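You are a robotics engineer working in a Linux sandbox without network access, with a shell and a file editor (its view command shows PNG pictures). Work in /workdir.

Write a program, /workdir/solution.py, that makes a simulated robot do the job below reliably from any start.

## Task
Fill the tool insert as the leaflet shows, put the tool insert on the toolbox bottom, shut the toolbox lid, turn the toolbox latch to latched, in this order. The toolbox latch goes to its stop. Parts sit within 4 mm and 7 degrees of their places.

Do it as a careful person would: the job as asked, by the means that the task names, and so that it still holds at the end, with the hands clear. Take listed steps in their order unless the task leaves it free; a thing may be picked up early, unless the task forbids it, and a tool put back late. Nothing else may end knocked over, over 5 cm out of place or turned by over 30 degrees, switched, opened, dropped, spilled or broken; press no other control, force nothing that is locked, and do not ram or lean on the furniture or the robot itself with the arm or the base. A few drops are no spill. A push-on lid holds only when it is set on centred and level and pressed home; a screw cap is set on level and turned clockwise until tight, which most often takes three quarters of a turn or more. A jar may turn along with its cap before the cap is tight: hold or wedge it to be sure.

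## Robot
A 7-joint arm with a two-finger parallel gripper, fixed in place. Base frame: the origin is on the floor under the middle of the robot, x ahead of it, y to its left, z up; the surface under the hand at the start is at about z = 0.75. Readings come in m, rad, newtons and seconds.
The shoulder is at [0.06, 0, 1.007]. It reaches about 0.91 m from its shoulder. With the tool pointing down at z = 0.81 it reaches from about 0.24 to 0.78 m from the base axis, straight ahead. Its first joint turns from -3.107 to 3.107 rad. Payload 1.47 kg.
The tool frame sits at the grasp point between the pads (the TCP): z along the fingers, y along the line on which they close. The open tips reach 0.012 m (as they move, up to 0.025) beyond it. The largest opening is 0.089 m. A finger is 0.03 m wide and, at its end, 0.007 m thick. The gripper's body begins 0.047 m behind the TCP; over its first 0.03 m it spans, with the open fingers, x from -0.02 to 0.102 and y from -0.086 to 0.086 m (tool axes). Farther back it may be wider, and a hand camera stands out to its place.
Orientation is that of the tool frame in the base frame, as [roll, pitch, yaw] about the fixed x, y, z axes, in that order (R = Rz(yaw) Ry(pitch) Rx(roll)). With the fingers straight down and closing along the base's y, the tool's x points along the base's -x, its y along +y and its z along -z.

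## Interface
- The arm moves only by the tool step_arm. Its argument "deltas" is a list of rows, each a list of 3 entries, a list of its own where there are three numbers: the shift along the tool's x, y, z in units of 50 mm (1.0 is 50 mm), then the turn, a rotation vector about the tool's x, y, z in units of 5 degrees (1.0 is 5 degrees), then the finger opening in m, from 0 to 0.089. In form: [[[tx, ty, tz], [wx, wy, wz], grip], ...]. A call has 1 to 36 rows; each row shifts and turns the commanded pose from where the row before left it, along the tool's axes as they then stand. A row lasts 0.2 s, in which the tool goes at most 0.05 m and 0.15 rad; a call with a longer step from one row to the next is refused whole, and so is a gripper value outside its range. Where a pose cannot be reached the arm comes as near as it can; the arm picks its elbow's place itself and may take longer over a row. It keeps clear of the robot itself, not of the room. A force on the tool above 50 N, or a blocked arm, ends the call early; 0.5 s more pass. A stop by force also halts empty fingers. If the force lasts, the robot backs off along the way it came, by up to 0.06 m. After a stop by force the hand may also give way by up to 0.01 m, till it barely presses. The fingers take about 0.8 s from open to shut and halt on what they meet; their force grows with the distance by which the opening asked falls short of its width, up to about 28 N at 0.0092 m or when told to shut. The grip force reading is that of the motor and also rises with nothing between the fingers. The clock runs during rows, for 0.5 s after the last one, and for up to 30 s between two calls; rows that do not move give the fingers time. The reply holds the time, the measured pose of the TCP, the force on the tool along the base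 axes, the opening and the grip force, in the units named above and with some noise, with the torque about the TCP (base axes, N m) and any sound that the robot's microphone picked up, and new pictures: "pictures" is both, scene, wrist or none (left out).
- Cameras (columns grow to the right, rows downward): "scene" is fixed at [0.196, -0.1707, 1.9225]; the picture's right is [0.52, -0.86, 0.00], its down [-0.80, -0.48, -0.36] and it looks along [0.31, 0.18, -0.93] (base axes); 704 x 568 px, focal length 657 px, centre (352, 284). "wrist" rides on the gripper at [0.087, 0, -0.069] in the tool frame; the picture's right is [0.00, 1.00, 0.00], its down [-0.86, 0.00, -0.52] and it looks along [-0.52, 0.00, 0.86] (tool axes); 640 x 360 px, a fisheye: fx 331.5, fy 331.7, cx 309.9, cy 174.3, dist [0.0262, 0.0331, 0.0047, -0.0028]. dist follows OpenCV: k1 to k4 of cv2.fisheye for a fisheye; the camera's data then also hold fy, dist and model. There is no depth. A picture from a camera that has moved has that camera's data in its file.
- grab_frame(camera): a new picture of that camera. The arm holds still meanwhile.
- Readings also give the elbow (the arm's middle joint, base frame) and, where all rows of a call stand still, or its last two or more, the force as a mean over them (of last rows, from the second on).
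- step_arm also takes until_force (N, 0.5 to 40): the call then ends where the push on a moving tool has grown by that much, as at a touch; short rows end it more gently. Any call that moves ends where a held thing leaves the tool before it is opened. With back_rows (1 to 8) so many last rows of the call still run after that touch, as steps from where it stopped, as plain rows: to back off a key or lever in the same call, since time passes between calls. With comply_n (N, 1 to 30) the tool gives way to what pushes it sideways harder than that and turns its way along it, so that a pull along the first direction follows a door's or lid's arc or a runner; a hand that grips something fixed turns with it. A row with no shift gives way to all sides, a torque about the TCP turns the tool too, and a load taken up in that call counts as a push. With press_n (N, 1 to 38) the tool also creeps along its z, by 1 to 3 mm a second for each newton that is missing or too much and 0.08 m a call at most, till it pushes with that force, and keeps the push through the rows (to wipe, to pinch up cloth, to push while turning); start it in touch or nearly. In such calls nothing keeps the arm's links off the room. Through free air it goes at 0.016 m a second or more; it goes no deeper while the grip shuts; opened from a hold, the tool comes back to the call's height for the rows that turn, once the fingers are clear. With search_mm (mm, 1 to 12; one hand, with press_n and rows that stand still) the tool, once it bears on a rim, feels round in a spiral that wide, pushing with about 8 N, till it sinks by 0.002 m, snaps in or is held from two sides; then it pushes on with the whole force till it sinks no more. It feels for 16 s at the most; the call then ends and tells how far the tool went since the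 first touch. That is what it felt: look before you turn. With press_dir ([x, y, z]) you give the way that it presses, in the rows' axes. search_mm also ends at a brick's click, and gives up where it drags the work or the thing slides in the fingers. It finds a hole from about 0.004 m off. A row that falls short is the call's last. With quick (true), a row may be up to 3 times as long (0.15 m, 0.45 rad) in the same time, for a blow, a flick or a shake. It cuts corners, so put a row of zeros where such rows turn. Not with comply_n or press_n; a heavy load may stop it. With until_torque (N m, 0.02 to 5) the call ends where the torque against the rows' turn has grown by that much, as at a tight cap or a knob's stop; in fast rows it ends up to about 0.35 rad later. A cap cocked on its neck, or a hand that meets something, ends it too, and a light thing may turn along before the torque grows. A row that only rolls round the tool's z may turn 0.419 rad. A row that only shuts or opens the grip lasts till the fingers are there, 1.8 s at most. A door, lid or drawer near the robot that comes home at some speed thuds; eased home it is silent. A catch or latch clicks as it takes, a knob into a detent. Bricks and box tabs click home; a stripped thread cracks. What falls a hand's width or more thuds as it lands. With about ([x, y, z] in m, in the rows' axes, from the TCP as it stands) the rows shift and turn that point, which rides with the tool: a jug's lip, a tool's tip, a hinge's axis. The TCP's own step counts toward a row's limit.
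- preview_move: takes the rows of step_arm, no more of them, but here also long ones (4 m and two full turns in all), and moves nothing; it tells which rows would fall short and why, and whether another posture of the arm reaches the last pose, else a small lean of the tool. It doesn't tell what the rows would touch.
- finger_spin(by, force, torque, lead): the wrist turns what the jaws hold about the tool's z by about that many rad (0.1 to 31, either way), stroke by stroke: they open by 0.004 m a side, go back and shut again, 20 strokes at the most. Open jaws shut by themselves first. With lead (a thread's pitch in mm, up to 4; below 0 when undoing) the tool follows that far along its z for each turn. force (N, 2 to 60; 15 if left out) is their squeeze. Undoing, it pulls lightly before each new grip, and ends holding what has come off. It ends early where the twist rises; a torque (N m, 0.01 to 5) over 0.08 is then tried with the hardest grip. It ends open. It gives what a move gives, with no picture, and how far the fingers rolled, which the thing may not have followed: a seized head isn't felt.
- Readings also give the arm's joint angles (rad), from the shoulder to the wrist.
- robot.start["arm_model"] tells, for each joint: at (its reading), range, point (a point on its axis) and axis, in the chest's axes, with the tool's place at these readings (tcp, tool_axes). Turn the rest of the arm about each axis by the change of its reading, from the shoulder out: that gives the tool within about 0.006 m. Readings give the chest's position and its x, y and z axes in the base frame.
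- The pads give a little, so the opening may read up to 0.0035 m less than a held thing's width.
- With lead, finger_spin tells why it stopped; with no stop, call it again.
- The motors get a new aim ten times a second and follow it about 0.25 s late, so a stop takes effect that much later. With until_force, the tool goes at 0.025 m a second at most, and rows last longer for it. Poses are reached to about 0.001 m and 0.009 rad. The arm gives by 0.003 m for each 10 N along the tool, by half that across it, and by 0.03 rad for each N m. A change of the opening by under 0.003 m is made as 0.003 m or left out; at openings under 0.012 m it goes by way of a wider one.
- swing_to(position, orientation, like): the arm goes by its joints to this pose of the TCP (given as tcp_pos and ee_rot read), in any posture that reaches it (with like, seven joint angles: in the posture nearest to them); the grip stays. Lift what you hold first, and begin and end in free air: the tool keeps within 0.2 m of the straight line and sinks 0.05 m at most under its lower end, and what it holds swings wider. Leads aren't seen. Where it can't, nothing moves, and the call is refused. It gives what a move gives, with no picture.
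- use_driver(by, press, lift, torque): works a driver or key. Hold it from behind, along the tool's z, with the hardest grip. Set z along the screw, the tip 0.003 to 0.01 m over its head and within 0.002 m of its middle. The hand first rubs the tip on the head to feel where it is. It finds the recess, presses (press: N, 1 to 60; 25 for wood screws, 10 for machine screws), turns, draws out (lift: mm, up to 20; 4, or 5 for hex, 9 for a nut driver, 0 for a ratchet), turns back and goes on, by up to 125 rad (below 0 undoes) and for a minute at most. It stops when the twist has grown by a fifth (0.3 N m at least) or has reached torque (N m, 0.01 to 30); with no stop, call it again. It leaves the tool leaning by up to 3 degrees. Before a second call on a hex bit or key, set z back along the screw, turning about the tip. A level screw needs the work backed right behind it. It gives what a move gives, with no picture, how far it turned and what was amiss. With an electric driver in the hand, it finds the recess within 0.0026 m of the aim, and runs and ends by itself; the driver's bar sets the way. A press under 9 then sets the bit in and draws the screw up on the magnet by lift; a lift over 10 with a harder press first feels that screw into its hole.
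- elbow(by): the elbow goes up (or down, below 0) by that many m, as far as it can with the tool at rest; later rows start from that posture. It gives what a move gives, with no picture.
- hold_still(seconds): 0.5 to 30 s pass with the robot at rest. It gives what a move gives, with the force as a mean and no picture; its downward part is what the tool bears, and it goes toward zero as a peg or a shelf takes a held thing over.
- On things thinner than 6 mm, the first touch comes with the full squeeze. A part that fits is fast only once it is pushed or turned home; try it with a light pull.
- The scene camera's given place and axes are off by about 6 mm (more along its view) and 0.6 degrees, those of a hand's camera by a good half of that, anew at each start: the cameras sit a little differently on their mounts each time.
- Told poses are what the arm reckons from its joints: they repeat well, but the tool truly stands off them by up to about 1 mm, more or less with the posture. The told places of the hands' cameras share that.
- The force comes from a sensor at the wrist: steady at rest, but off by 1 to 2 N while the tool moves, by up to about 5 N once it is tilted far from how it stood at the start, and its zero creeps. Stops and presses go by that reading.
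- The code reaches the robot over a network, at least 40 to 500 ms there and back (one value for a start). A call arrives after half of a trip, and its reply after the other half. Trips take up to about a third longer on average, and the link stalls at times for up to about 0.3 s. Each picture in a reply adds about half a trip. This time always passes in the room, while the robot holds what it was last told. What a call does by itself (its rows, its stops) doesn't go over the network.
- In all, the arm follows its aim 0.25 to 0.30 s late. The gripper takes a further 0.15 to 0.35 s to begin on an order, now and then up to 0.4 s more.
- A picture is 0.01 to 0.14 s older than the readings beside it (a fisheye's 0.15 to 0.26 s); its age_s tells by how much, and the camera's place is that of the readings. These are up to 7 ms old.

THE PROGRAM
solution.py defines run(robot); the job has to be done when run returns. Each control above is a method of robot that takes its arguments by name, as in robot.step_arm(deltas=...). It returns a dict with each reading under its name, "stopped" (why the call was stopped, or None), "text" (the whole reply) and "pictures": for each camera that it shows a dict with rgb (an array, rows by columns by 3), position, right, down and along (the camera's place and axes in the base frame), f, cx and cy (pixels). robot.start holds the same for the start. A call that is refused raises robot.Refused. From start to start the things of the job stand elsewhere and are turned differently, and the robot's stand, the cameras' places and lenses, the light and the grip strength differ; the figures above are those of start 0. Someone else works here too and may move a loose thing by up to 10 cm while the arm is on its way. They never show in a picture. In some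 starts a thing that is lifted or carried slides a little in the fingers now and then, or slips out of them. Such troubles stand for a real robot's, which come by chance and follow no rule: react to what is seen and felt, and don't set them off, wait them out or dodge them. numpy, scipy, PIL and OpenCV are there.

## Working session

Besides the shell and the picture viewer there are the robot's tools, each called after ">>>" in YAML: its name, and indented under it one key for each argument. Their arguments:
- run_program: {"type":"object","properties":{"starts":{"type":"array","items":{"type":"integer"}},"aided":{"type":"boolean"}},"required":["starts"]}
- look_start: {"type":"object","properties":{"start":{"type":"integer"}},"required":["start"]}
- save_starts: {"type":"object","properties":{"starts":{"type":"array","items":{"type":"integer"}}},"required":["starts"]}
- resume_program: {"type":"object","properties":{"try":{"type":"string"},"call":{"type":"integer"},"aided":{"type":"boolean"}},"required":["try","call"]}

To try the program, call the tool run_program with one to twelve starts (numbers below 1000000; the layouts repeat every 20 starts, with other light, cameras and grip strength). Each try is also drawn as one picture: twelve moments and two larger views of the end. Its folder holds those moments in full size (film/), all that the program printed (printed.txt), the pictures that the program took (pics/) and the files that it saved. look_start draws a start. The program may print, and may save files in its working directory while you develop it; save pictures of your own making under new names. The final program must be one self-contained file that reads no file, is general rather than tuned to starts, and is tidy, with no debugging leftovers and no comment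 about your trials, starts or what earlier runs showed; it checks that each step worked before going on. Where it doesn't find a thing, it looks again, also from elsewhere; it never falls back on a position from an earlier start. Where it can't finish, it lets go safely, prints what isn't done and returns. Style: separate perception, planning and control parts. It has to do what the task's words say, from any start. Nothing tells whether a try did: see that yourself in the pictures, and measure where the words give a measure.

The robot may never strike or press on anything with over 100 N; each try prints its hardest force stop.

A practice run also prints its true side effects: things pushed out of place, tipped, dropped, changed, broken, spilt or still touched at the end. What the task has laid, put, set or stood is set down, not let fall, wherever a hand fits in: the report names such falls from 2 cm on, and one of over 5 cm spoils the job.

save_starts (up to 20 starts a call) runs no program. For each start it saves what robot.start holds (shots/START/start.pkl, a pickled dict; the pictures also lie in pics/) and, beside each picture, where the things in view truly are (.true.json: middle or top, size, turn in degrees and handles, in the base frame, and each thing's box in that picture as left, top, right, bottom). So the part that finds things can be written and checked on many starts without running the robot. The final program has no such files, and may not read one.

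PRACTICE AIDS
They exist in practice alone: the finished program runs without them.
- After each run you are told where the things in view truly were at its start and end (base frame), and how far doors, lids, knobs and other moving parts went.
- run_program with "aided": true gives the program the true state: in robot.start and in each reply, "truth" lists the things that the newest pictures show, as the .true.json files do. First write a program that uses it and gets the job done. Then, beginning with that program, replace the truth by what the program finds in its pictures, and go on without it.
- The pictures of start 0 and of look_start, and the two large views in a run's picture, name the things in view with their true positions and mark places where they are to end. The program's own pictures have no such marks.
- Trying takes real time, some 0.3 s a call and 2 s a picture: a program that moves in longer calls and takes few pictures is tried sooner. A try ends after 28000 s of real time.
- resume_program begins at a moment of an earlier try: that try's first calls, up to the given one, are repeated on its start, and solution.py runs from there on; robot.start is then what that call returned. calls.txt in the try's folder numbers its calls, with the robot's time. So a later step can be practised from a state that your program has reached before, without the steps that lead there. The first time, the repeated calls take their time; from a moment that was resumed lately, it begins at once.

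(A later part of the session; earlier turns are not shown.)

```bash
cd /workdir; cat src/c_planning.py src/d_control.py
```

```text
# ======================================================================================
# Planning
# ======================================================================================

class Kinematics:
    """The arm's joints, from the model that the robot gives of itself."""
    LEVER = 150.0           # mm that count as much as one radian of the tool's turn
    STRAIGHT_ELBOW = 0.47

    def __init__(self, start):
        model = start["arm_model"]
        chest = frame(np.transpose(start["chest axes"]), 1000 * np.array(start["chest position"]))
        tool_axes = Rotation.from_matrix(np.transpose(model["tool_axes"])).as_matrix()
        self.given_at = np.array(model["at"])
        self.points = apply(chest, 1000 * np.array(model["point"]))
        self.axes = unit(np.array(model["axis"]) @ chest[:3, :3].T)
        self.tool = chest @ frame(tool_axes, 1000 * np.array(model["tcp"]))
        self.low, self.high = np.array(model["range"]).T
        self.low[3] = self.STRAIGHT_ELBOW
        self.shoulder = self.points[0]

    def forward(self, joints):
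        """The tool's pose, and a point and the direction of each joint's axis."""
        rotation, offset = np.eye(3), np.zeros(3)
        points, axes = [], []
        for point, axis, angle in zip(self.points, self.axes, joints - self.given_at):
            points.append(rotation @ point + offset)
            axes.append(rotation @ axis)
            rotation = rotation @ cv2.Rodrigues(axis * angle)[0]
            offset = points[-1] - rotation @ point
        return frame(rotation, offset) @ self.tool, np.array(points), np.array(axes)

    def _miss(self, joints, goal):
        tool, points, axes = self.forward(joints)
        miss = np.r_[goal[:3, 3] - tool[:3, 3], self.LEVER * turn_vector(goal[:3, :3] @ tool[:3, :3].T)]
        return miss, np.c_[np.cross(axes, tool[:3, 3] - points), self.LEVER * axes].T

    def bearing(self, point):
        return np.arctan2(point[1] - self.shoulder[1], point[0] - self.shoulder[0])

    def margin(self, joints):
        return min(np.min(joints - self.low), np.min(self.high - joints))

    def may_reach(self, goal):
        """A quick test that rules out goals far out of reach."""
        return norm(apply(goal, (0, 0, -247)) - self.shoulder) < 740

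    def nearest(self, goal, joints, swivel):
        """Joints near the given ones that come closest to the goal, and by how much they miss it."""
        joints = np.array(joints, float)
        for _ in range(40):
            miss, jacobian = self._miss(joints, goal)
            liked = np.clip(joints, self.low + 0.2, self.high - 0.2)
            weights = np.where(liked == joints, 0.0, 400.0)
            liked[2], weights[2] = swivel, 0.3
            step = np.linalg.solve(jacobian.T @ jacobian + np.diag(weights + 0.05),
                                   jacobian.T @ miss + weights * (liked - joints))
            joints += step * min(1.0, 0.35 / (np.abs(step).max() + 1e-9))
            if np.abs(step).max() < 1e-3:
                break
        return joints, norm(self._miss(joints, goal)[0])

    def solve(self, goal, swivel=0.0):
        """An elbow-up posture for the goal, clear of the joints' limits, or None."""
        bearing = self.bearing(goal[:3, 3])
        spin = wrap(bearing - np.arctan2(goal[0, 1], -goal[1, 1]))
        found = []
        for last in (spin, spin - np.copysign(2 * np.pi, spin)):
            if abs(last) < np.pi + 0.3:
                joints, miss = self.nearest(goal, (bearing, 0.5, swivel, 1.8, 0.0, 1.3, last), swivel)
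                if miss < 0.5 and self.margin(joints) > 0.13 and abs(joints[2] - swivel) < 0.9:
                    found.append(joints)
        return min(found, key=lambda joints: abs(joints[2] - swivel), default=None)

    def follow(self, joints, poses):
        """The postures that straight moves through these poses lead to, or None."""
        path = []
        for pose in poses:
            for _ in range(30):
                miss, jacobian = self._miss(joints, pose)
                if norm(miss) < 0.3:
                    break
                step = jacobian.T @ np.linalg.solve(jacobian @ jacobian.T + 25 * np.eye(6), miss)
                joints = joints + step * min(1.0, 0.1 / np.abs(step).max())
            if norm(miss) > 0.3 or self.margin(joints) < 0.05:
                return None
            path.append(joints)
        return path


def spheres_at(points, radius):
    return np.c_[points, np.broadcast_to(radius, len(points))]


def moved(pose, spheres):
    return spheres_at(apply(pose, spheres[:, :3]), spheres[:, 3])


def box_surface(bounds, spacing, faces=(0, 1, 2)):
    """Points on those of the box's faces that are square to these axes."""
    points = lattice(*(np.linspace(a, b, int(np.ceil((b - a) / spacing)) + 1) for a, b in bounds.T))
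    return points[((points == bounds[0]) | (points == bounds[1]))[:, faces].any(axis=1)]


def box_top(bounds, spacing):
    return box_surface(box(*bounds.T[:2], bounds[[1, 1], 2]), spacing)


@functools.cache
def spheres_of(thing):
    """Spheres that stand for the thing in its own frame; the large things are padded."""
    if thing.is_socket:
        ring = np.roll(circle(12), 1, axis=1) * (thing.width / 2 - 1)
        return spheres_at(np.vstack([ring + (x, 0, 0) for x in (-11.5, 0, 11.5)]), 1.0)
    if thing in SCREWDRIVERS:
        along = np.arange(thing.profile[0, 0] + 3, thing.profile[-1, 0], 4.0)
        return spheres_at(lattice(along, [0], [0]), thing.radius(along) + 0.3)
    if thing is INSERT:
        pegs = [(*socket.seat[:2, 3], PEG_HEIGHT - 2.5, 2.5) for socket in SOCKETS]
        points = np.vstack([box_top(b, 4.0) for b in INSERT_BOXES] + [box_top(PLATE, 6.0)])
        return np.vstack([spheres_at(points, 0.0), pegs])
    if thing is BOARD:
        return spheres_at(box_top(BOARD_SLAB + [[-3, -3, 0], [3, 3, 0]], 5.0), 0.0)
    if thing is LEAFLET:
        return spheres_at(apply(LEAFLET_LEAN, box_top(LEAFLET_CARD, 20.0)), 10.0)
    is_open = thing is OPEN_TOOLBOX
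    points = [box_surface(BOX_BODY, 20.0, (0, 1)), apply(lid_pose(LID_OPEN * is_open), box_surface(LID_BODY, 20.0))]
    return spheres_at(np.vstack(points + [box_surface(OPEN_TRAY, 20.0)] * is_open), 10.0)


def box_distance(points, boxes):
    """Signed distances from each box to each point."""
    boxes = np.asarray(boxes)[:, None]
    beyond = np.maximum(boxes[:, :, 0] - points, points - boxes[:, :, 1])
    return norm(np.maximum(beyond, 0), axis=-1) + np.minimum(beyond.max(axis=-1), 0)


def hand_clearance(hand, gap, obstacles, within=45.0):
    """The least distance of the hand from the obstacles, up to `within`."""
    boxes = np.array(hand_boxes(gap))
    local = moved(inv(hand), obstacles)
    pad = within + local[:, 3:]
    local = local[((local[:, :3] > boxes.min(axis=(0, 1)) - pad) & (local[:, :3] < boxes.max(axis=(0, 1)) + pad)).all(1)]
    return (box_distance(local[:, :3], boxes) - local[:, 3]).min(initial=within)


def sphere_clearance(spheres, obstacles):
    distances = cdist(spheres[:, :3], obstacles[:, :3]) - spheres[:, 3:] - obstacles[:, 3]
    return min(distances.min(initial=np.inf), (spheres[:, 2] - spheres[:, 3]).min() - TABLE)


def lowest_point(hand, gap):
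    return apply(hand, corners(hand_boxes(gap)))[:, 2].min()


class Scene(dict):
    """The pose at which each thing was last seen."""

    def __init__(self):
        super().__init__()
        self.seated = set()         # the parts that ride in the insert
        self.free_spots = []

    def group(self, thing):
        return [thing, *self.seated] if thing is INSERT else [thing]

    def place(self, thing, pose):
        """Set the thing's pose, and move along what rides in it."""
        for rider in self.group(thing)[1:]:
            self[rider] = pose @ inv(self[thing]) @ self[rider]
        self[thing] = pose

    def known(self, *without):
        return [(thing, pose) for thing, pose in self.items() if thing not in without]

    def spheres(self, things):
        return np.vstack([np.zeros((0, 4))] + [moved(self[thing], spheres_of(thing)) for thing in things])

    def obstacles(self, without=None):
        return self.spheres([thing for thing in self if thing not in self.group(without)])


# ---- Ways to hold things and places to put them

HOVER = 70.0
OPEN_TO_TAKE = 9.0
OPEN_TO_LEAVE = 4.0
STRAIGHT_DOWN = np.array([(0, 0, HOVER), (0, 0, 25), (0, 0, 0)])
UNDER_THE_HANDLE = np.array([(-6, 0, HOVER), (-6, 0, 25), (-6, 0, 17), (0, 0, 13), (0, 0, 0)])
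PAST_THE_TRAY = np.array([(-3.5, 0, 150), (-3.5, 0, 100), (-3.5, 0, 62), (0, 0, 46), (0, 0, 0)])


@dataclass
class Errand:
    """A thing's way from where it is to one of several places."""
    thing: Thing
    holds: list             # (cost, the thing's pose in the hand)
    places: list            # (cost, the thing's pose on the carrier)
    carrier: Thing = None   # None for the table
    way_in: np.ndarray = None       # offsets from the place, along the carrier's axes, from the hover down


def hold(pose, point, hand, gap, depth):
    """How a thing at this pose lies in a hand, turned so, whose lowest corner is `depth` under the point."""
    hand = shift(*point) @ hand @ shift(z=-finger_tip(gap))
    return inv(shift(z=point[2] - depth - lowest_point(hand, gap)) @ hand) @ pose


def level_holds(part, pitches, slides):
    """Holds across a part that lies along the x axis."""
    pose = frame(part.rests[-1][:3, :3])
    depths = {min(8.0, part.width / 2 - spare) for spare in (2.0, 3.5)} | {3.5}
    return [(abs(pitch / 10) ** 1.5 + (slide / 8) ** 2 + 2 * (max(depths) - depth) ** 0.5 + 0.5 * (heading == 0),
             hold(pose, apply(pose, (part.grip_at + slide, 0, 0)), hand_pose(heading, pitch * DEG), part.width, depth))
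            for heading, pitch, slide, depth in itertools.product((0, np.pi), pitches, slides, depths)]


def upright_holds(socket):
    pose = axis_pose((0, 0, 0), 0.0, np.pi / 2)
    return [((pitch / 10) ** 2 + (slide / 6) ** 2 + (15 - depth) / 3,
             hold(pose, (slide, 0, 12.5), hand_pose(0.0, pitch * DEG), socket.width, depth))
            for pitch, slide, depth in itertools.product((0, -10, 10, 20), (0, -6, 6, 10), (15.0, 11.0))]


def tilting_holds(socket, hex_up):
    """Holds that leave the hand clear of the table with the socket lying, and standing hex end up or down."""
    pose = turn(z=0.0 if hex_up else np.pi)
    return [(0.0, hold(pose, (-1.5, 0, 0), hand_pose(np.pi, 55 * DEG), socket.width, socket.width / 2 - 1.5))]


def handle_holds():
    return [(abs(pitch) / 10, hold(np.eye(4), HANDLE.mean(axis=0), hand_pose(heading, pitch * DEG), INSERT.width, 12.0))
            for heading, pitch in itertools.product((np.pi / 2, -np.pi / 2), (0, -10, 10, 20))]


def pinched(held):
    """The pose that a part takes once the flat pads have drawn its axis into their middle plane."""
    axis = unit(held[:3, 0] * (1, 0, 1))
    side = np.array([0.0, -np.copysign(1.0, axis[0]), 0.0])
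    return frame(np.c_[axis, side, np.cross(axis, side)], held[:3, 3] * (1, 0, 1))


def stances(thing, pose, rolls=(0,)):
    """The pose, turned about the thing's axis in the ways that leave it the same, with their costs."""
    if thing.is_socket and stands(pose):
        return [(0.0, pose @ turn(x=spin)) for spin in np.arange(0, 360, 15) * DEG]
    return [(3 * (roll / 10) ** 2, pose @ turn(x=roll * DEG)) for roll in rolls]


def seat_errand(part):
    holds = upright_holds(part) if part.is_socket else level_holds(part, (0, -10, 10, -20, 20, 30), (0, -8, 8))
    return Errand(part, holds, stances(part, part.seat), INSERT, UNDER_THE_HANDLE if part is TESTER else STRAIGHT_DOWN)


def stow_errand():
    places = [(0.0, shift(2.5, 0, BOX_FLOOR + PLATE_TOP) @ turn(z=side * np.pi / 2)) for side in (1, -1)]
    return Errand(INSERT, handle_holds(), places, OPEN_TOOLBOX, PAST_THE_TRAY)


# ---- The hand's paths at the lid and the latch, in the toolbox's frame

OPEN_AT_TOOLBOX = 48.0


def on_lid_tab(angle):
    """The hand as it pinches the lid's tab; it pitches so as to stay clear of the lid and the table."""
    radius = np.interp(angle, (105 * DEG, LID_OPEN), (148.7, 149.5))
    pitch = np.interp(angle, (0, 65 * DEG, LID_OPEN), (80 * DEG, 100 * DEG, 45 * DEG))
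    return shift(*apply(lid_pose(angle), (-radius, 0, 4.5))) @ hand_pose(0.0, pitch) @ shift(12.5, 0, -21.5)


def lid_arc():
    """The lid's way from open to shut; it is eased home."""
    return [on_lid_tab(angle * DEG) for angle in np.r_[np.arange(120, 5, -2.5), np.arange(5, -0.1, -0.5)]]


def drawn_back(hand):
    return hand @ shift(z=-40)


def latch_lift():
    """The pinch that swings the hanging latch out."""
    pinch = shift(*apply(turn(y=8 * DEG), (0, 0, -24))) @ hand_pose(0.0, 70 * DEG) @ shift(-4, 0, -18)
    return [shift(*LATCH_PIVOT) @ turn(y=angle * DEG) @ pinch for angle in range(0, 61, 3)]


def latch_push():
    """The path on which the shut fingers push the latch up from below."""
    return [shift(*LATCH_PIVOT) @ shift(x, 0, z) @ hand_pose(0.0, 70 * DEG) @ shift(-15.5, 0, -25)
            for x, z in ((-55, -29), (-12, -29), (-13, -22), (-14, -15), (-17, -5), (-18, 4))]


def latch_twist():
    """The pinch that twists the latch over its catch to its stop, without pushing the box."""
    pinch = shift(z=12) @ hand_pose(0.0, 4 * DEG) @ shift(-15.5, 0, -24.5)
    return [shift(*LATCH_PIVOT) @ turn(y=-angle * DEG) @ pinch for angle in range(47, -8, -2)]


class Planner:
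    def __init__(self, kinematics, scene):
        self.kinematics = kinematics
        self.scene = scene

    def arm_clearance(self, joints, obstacles):
        tool, points, _ = self.kinematics.forward(joints)
        wrist = apply(tool, lattice([0], [0], (-170, -210, -247)))
        return sphere_clearance(spheres_at(np.vstack([wrist, np.linspace(points[5], points[3], 9)]), 48.0), obstacles)

    def clearance(self, joints, gap, obstacles, load=None):
        """Least distance of the arm, the hand and what it holds from all else."""
        hand = self.kinematics.forward(joints)[0]
        least = min(hand_clearance(hand, gap, obstacles), lowest_point(hand, gap) - TABLE,
                    self.arm_clearance(joints, obstacles))
        return least if load is None else min(least, sphere_clearance(moved(hand, load), obstacles))

    def posture(self, poses, obstacles, swivel=0.0):
        """Joints for the first pose from which straight moves lead through the others, or None."""
        joints = self.kinematics.solve(poses[0], swivel)
        path = None if joints is None else self.kinematics.follow(joints, poses)
        return joints if path is not None and all(self.arm_clearance(q, obstacles) > 5 for q in path) else None

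    def easy_postures(self, poses, obstacles):
        """Postures for the first pose from which straight moves lead through the others, the easiest first."""
        rated = []
        for swivel in (0.0, 0.3, -0.3, 0.6, -0.6, 0.9, -0.9):
            joints = self.posture(poses, obstacles, swivel)
            if joints is not None:
                path = self.kinematics.follow(joints, poses)
                margin = min(0.45, *map(self.kinematics.margin, path))
                rated.append((0.02 * np.abs(np.diff(path, axis=0)).sum() + 0.05 * abs(swivel) - margin, joints))
        return [joints for _, joints in sorted(rated, key=lambda option: option[0])]

    def route(self, start, goal, gap, held=None):
        """Postures to go through from start to goal, as low as is safe."""
        obstacles, load = self.scene.obstacles(without=held), None
        ends = [self.kinematics.forward(q)[0] for q in (start, goal)]
        if held is not None:
            load = moved(inv(ends[0]), self.scene.spheres(self.scene.group(held)))
            load = load[::len(load) // 250 + 1]
        at_ends = [self.clearance(q, gap, obstacles, load) for q in (start, goal)]

        def raised(joints, level):
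            hand = self.kinematics.forward(joints)[0]
            inward = unit((self.kinematics.shoulder - hand[:3, 3]) * (1, 1, 0))
            for retreat in (0, 25, 50, 100) if level > hand[2, 3] + 5 else ():
                above = shift(*(retreat * inward + (level - hand[2, 3]) * UP)) @ hand
                found, miss = self.kinematics.nearest(above, joints, joints[2])
                if miss < 1 and self.kinematics.margin(found) > 0.1:
                    return found
            return joints

        def spare_room(postures):
            """Clearance beyond what is asked: 25 mm, less close to the two ends."""
            least = np.inf
            for a, b in zip(postures, postures[1:]):
                for joints in np.linspace(a, b, int(np.abs((b - a) * (8, 8, 5, 5, 3, 3, 2)).max() * 4) + 3)[1:]:
                    hand = self.kinematics.forward(joints)[0]
                    asked = min(25.0, *(room - 3 + 0.15 * norm((hand - end)[:2, 3])
                                        for room, end in zip(at_ends, ends)))
                    least = min(least, self.clearance(joints, gap, obstacles, load) - asked)
                    if least < -20:
                        return least
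            return least

        options = []
        for level in (0, 840, 870, 910, 960, 1020, 1080, 1150):
            postures = [start, raised(start, level), raised(goal, level), goal]
            postures = [start] + [b for a, b in zip(postures, postures[1:]) if a is not b]
            options.append((spare_room(postures), level, postures[1:]))
            if options[-1][0] >= 0:
                break
        return max(options, key=lambda option: option[:2])[2]

    def level_carry(self, start, postures, held):
        """The hand's poses on a route, set so that the thing held in this way stays level."""
        poses = []
        for a, b in zip([start, *postures], postures):
            for joints in np.linspace(a, b, int(np.abs(b - a).max() / 0.15) + 2)[1:]:
                poses.append(level_frame(self.kinematics.forward(joints)[0] @ held) @ inv(held))
        return poses

    def viewpoint(self, target, distance, headings, pitches, gap, held=None):
        """The first hand pose and posture from which the camera can safely look at the target, or None."""
        obstacles = self.scene.obstacles(without=held)
        for heading, pitch in itertools.product(headings, pitches):
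            hand = hand_pose(heading, pitch * DEG)
            hand[:3, 3] = target - apply(hand, CAMERA_AT + distance * CAMERA_LOOKS)
            if hand_clearance(hand, gap, obstacles) > 20 and lowest_point(hand, gap) > TABLE + 35:
                joints = self.posture([hand], obstacles)
                if joints is not None:
                    return hand, joints
        return None

    def carrier_pose(self, errand):
        return self.scene[errand.carrier] if errand.carrier else np.eye(4)

    def way_down(self, errand, hand):
        """The hand's poses from the hover down to this one, with the errand's thing in it."""
        return [shift(*self.carrier_pose(errand)[:3, :3] @ offset) @ hand for offset in errand.way_in]

    def way_to_place(self, errand, place, held):
        return self.way_down(errand, self.carrier_pose(errand) @ place @ inv(held))

    def way_to_grasp(self, errand, grasp):
        """The empty hand's poses from the hover down to this grasp, which is given in the thing's frame."""
        return [shift(z=height) @ self.scene[errand.thing] @ grasp for height in (errand.way_in[0, 2], 25, 0)]

    @staticmethod
    def _crowding(way, gap, obstacles):
        """The cost of coming down this way, by how little room it leaves."""
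        room = np.inf if lowest_point(way[-1], gap) > TABLE + 1 else 0.0
        for hand in way[::-1]:
            if room >= 0.3:
                room = min(room, hand_clearance(hand, gap, obstacles, within=3.5))
        return np.inf if room < 0.3 else 0.8 * (3.5 - room) ** 2

    def _cheapest(self, options, gap, obstacles, limit=np.inf):
        """Of the (cost, choice, way), the (cost with crowding, choice) that is least and in reach, or None."""
        rated = [(cost + self._crowding(way, gap, obstacles), choice, way) for cost, choice, way in options
                 if cost < limit and self.kinematics.may_reach(way[-1])]
        for cost, choice, way in sorted(rated, key=lambda option: option[0]):
            if cost < limit and self.posture(way, obstacles) is not None:
                return cost, choice
        return None

    def place_for(self, errand, held, give=0.0, limit=np.inf):
        """The (cost, place) that suits a thing held so, or None. The fingers may nudge things by `give`."""
        options = [(cost, place, self.way_to_place(errand, place, held)) for cost, place in errand.places]
        obstacles = self.scene.obstacles(errand.thing) - (0, 0, 0, give)
        return self._cheapest(options, errand.thing.width + OPEN_TO_LEAVE, obstacles, limit)

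    def grasp_for(self, errand):
        """The best grasp, in the thing's frame, from which the errand can be done, or None."""
        thing, best, least = errand.thing, None, np.inf
        pose, obstacles = self.scene[thing], self.scene.obstacles(thing)
        turns = stances(thing, pose, (0,) if thing is INSERT else (0, -5, 5, -10, 10, -15, 15))
        for cost, held in sorted(errand.holds, key=lambda option: option[0]):
            grasps = [(extra, inv(pose) @ stance @ inv(held)) for extra, stance in turns]
            options = [(extra, grasp, self.way_to_grasp(errand, grasp)) for extra, grasp in grasps]
            take = self._cheapest(options, thing.width + OPEN_TO_TAKE, obstacles, least - cost)
            put = take and self.place_for(errand, held, limit=least - cost - take[0])
            if put:
                best, least = take[1], cost + take[0] + put[0]
        return best

    def table_errand(self, part, holds, rests):
        """To a free spot of the table, in one of these rests; a lying part lies square to the arm."""
        others = self.scene.obstacles(part)
        spots = [spot for spot in self.scene.free_spots if cdist([spot], others[:, :3]).min() > 95]
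        places = []
        for spot, rest in itertools.product(sorted(spots, key=lambda spot: norm(spot - self.scene[part][:3, 3]))[:3], rests):
            for side in (1,) if stands(rest) else (1, -1):
                places += stances(part, shift(*spot[:2]) @ turn(z=self.kinematics.bearing(spot) + side * np.pi / 2) @ rest)
        return Errand(part, holds, places, None, STRAIGHT_DOWN)

    def errands_for(self, part):
        """What may be done next to bring the part to its seat, in order of preference."""
        pose, seating = self.scene[part], seat_errand(part)
        if not part.is_socket or rise_of(pose) > np.pi / 4:
            return [seating, self.table_errand(part, seating.holds, part.rests[:1])]
        if stands(pose):
            return [self.table_errand(part, tilting_holds(part, hex_up=False), part.rests[1:]),
                    self.table_errand(part, [(cost, held @ turn(z=np.pi)) for cost, held in seating.holds],
                                      [part.rests[0] @ turn(z=np.pi)])]
        return [self.table_errand(part, tilting_holds(part, hex_up=True), part.rests[:1]),
                self.table_errand(part, level_holds(part, (0, -15, 15, 30), (0, -6, 6)), part.rests[1:])]
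# ======================================================================================
# Control
# ======================================================================================

class Arm:
    """Moves the hand and keeps the latest readings."""
    MAX_ROWS = 36

    def __init__(self, robot):
        self.robot = robot
        self.heard = ""
        self._read(robot.start)
        self.aim = self.pose
        self.opening = min(self.gap, 89.0)

    def _read(self, reply):
        rotation = Rotation.from_euler("xyz", reply["ee_rot"]).as_matrix()
        self.pose = frame(rotation, 1000 * np.array(reply["tcp_pos"]))
        self.joints = np.array(reply["joint angles"])
        self.gap = 1000 * reply["finger_gap"]
        self.stopped = reply["stopped"]
        self.heard += str(reply.get("heard", ""))
        return reply

    def _row(self, step=np.eye(4)):
        return [(step[:3, 3] / 50).tolist(), (turn_vector(step) / (5 * DEG)).tolist(), self.opening / 1000]

    def _rows(self, poses):
        return [self._row(inv(a) @ b) for a, b in zip(poses, poses[1:])]

    def _send(self, rows, pictures="none", **options):
        return self._read(self.robot.step_arm(deltas=rows, pictures=pictures, **options))

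    def can_follow(self, poses):
        """Whether the robot expects to get through these poses from where it is."""
        return "every row is in reach" in self.robot.preview_move(deltas=self._rows([self.aim, *poses]))["text"]

    def move(self, *poses, step=20.0, turn_step=5 * DEG, **options):
        """Go straight through the poses, at most `step` a row. Tells whether the hand got there."""
        points = [self.aim]
        for pose in poses:
            start = points[-1]
            way, twist = pose[:3, 3] - start[:3, 3], turn_vector(inv(start) @ pose)
            count = max(1, int(np.ceil(max(norm(way) / step, norm(twist) / turn_step) - 1e-6)))
            points += [shift(*way * i / count) @ start @ turn(*twist * i / count) for i in range(1, count + 1)]
        for first in range(0, len(points) - 1, self.MAX_ROWS):
            stretch = points[first:first + self.MAX_ROWS + 1]
            self._send(self._rows(stretch), **options)
            off = inv(stretch[-1]) @ self.pose
            if self.stopped or norm(off[:3, 3]) > 6 or norm(turn_vector(off)) > 4 * DEG:
                self.aim = self.pose
                return False
            self.aim = stretch[-1]
        return True

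    def lag(self, point):
        """By how much this point of the hand is short of its aim, along the table."""
        return (apply(self.aim, point) - apply(self.pose, point)) * (1, 1, 0)

    def feel_for_hole(self, radius, force):
        """Press straight down and feel round until what the hand holds sinks."""
        self._send([self._row()] * 5, press_n=force, search_mm=radius, press_dir=(-self.aim[2, :3]).tolist())
        self.aim = self.pose

    def swing(self, pose, joints):
        """Go by the joints to this pose in this posture. Tells whether the hand got there."""
        try:
            self._read(self.robot.swing_to(position=(pose[:3, 3] / 1000).tolist(),
                                           orientation=Rotation.from_matrix(pose[:3, :3]).as_euler("xyz").tolist(),
                                           like=joints.tolist()))
        except self.robot.Refused:
            return False
        arrived = not self.stopped and norm((self.pose - pose)[:3, 3]) < 8
        self.aim = pose if arrived else self.pose
        return arrived

    def fingers(self, opening):
        self.opening = float(opening)
        self._send([self._row()] * 4)

    def look(self):
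        """A picture of the wrist camera with the hand at rest."""
        return self._send([self._row()] * 3, pictures="wrist")["pictures"]["wrist"]
```

```bash
cd /workdir; cat dev/rec.py
```

```text
# ---- dev recorder
import pickle, time, traceback
LOG=[]; TAG=['']; TRUTH={}
def dbg(*a):
    print(*a, file=open('p.txt','a'))
def tag(t): TAG[0]=t
class Recorder:
    def __init__(s, robot):
        s._r=robot; s.Refused=robot.Refused; s.start=dict(robot.start)
        if 'arm_model' not in s.start: s.start['arm_model']=ARM_MODEL
        s._keep('start',{},s.start)
    def _keep(s,name,kw,r):
        for p in (r.get('pictures') or {}).values(): p['index']=len(LOG)
        r=dict(r); pics=r.get('pictures') or {}
        if name=='preview_move': dbg('   preview',r['text'][:200].replace('\n',' | '))
        r['pictures']={c:{k:v for k,v in p.items() if k!='rgb'} for c,p in pics.items()}
        for t in r.get('truth',[]) or []: TRUTH[t['name']]=t
        LOG.append(dict(call=name,kw=kw,r=r,tag=TAG[0]))
        if 'tcp_pos' in r:
            known=('t:','tcp_pos','ee_rot','wrist_force','mean force','moment','finger_gap','grasp_force','joint','elbow','chest','joints allow')
            extra=[l for l in r['text'].split('\n') if not l.startswith(known)] if name!='start' else []
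            dbg('   #%d'%(len(LOG)-1),name[:5],len(kw.get('deltas',[])),{k:v for k,v in kw.items() if k not in('deltas','position','orientation','like','pictures')} or '','t',r['t'],np.round(np.array(r['tcp_pos'])*1000,1).tolist(),'F',r.get('mean force',r['wrist_force']),'g',round(r['finger_gap']*1000,1),r['grasp_force'],'q',np.round(r['joint angles'],2).tolist(),'PIC' if pics else '',extra or '',r['stopped'] or '')
    def __getattr__(s,name):
        f=getattr(s._r,name)
        def g(**kw):
            try: r=f(**kw)
            except s.Refused as e:
                dbg('   refused',name,str(e)[:200]); raise
            s._keep(name,kw,r); return r
        return g
ARM_MODEL={'at': [1.20515, -0.4962, -0.57125, 1.72613, -0.26948, 1.83417, -2.52235], 'range': [[-3.05433, 3.05433], [-2.02458, 2.05949], [-3.05433, 3.05433], [-0.05236, 3.15905], [-3.05433, 3.05433], [-1.65806, 3.10669], [-3.05433, 3.05433]], 'point': [[0.06, 0.0, 0.0], [0.06, 0.0, 0.0], [0.0101, -0.1303, 0.2577], [0.0505, -0.1041, 0.2787], [0.3161, 0.0597, 0.4398], [0.3161, 0.0597, 0.4398], [0.3779, 0.1038, 0.3427]], 'axis': [[0.0, 0.0, 1.0], [-0.9339, 0.3575, 0.0], [-0.1702, -0.4445, 0.8794], [-0.6156, 0.7448, 0.2574], [0.7865, 0.5604, 0.2597], [-0.5804, 0.8144, 0.0003], [-0.0008, -0.0002, -1.0]], 'tcp': [0.3778, 0.1038, 0.1929], 'tool_axes': [[-1.0, 0.0001, 0.0008], [0.0001, 1.0, -0.0002], [-0.0008, -0.0002, -1.0]]}
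_run=run
def run(robot):
    t0=time.time()
    try: _run(Recorder(robot))
    except Exception:
        dbg(traceback.format_exc()); raise
    finally:
        pickle.dump(LOG,open('log.pkl','wb')); dbg('real s',round(time.time()-t0))
```

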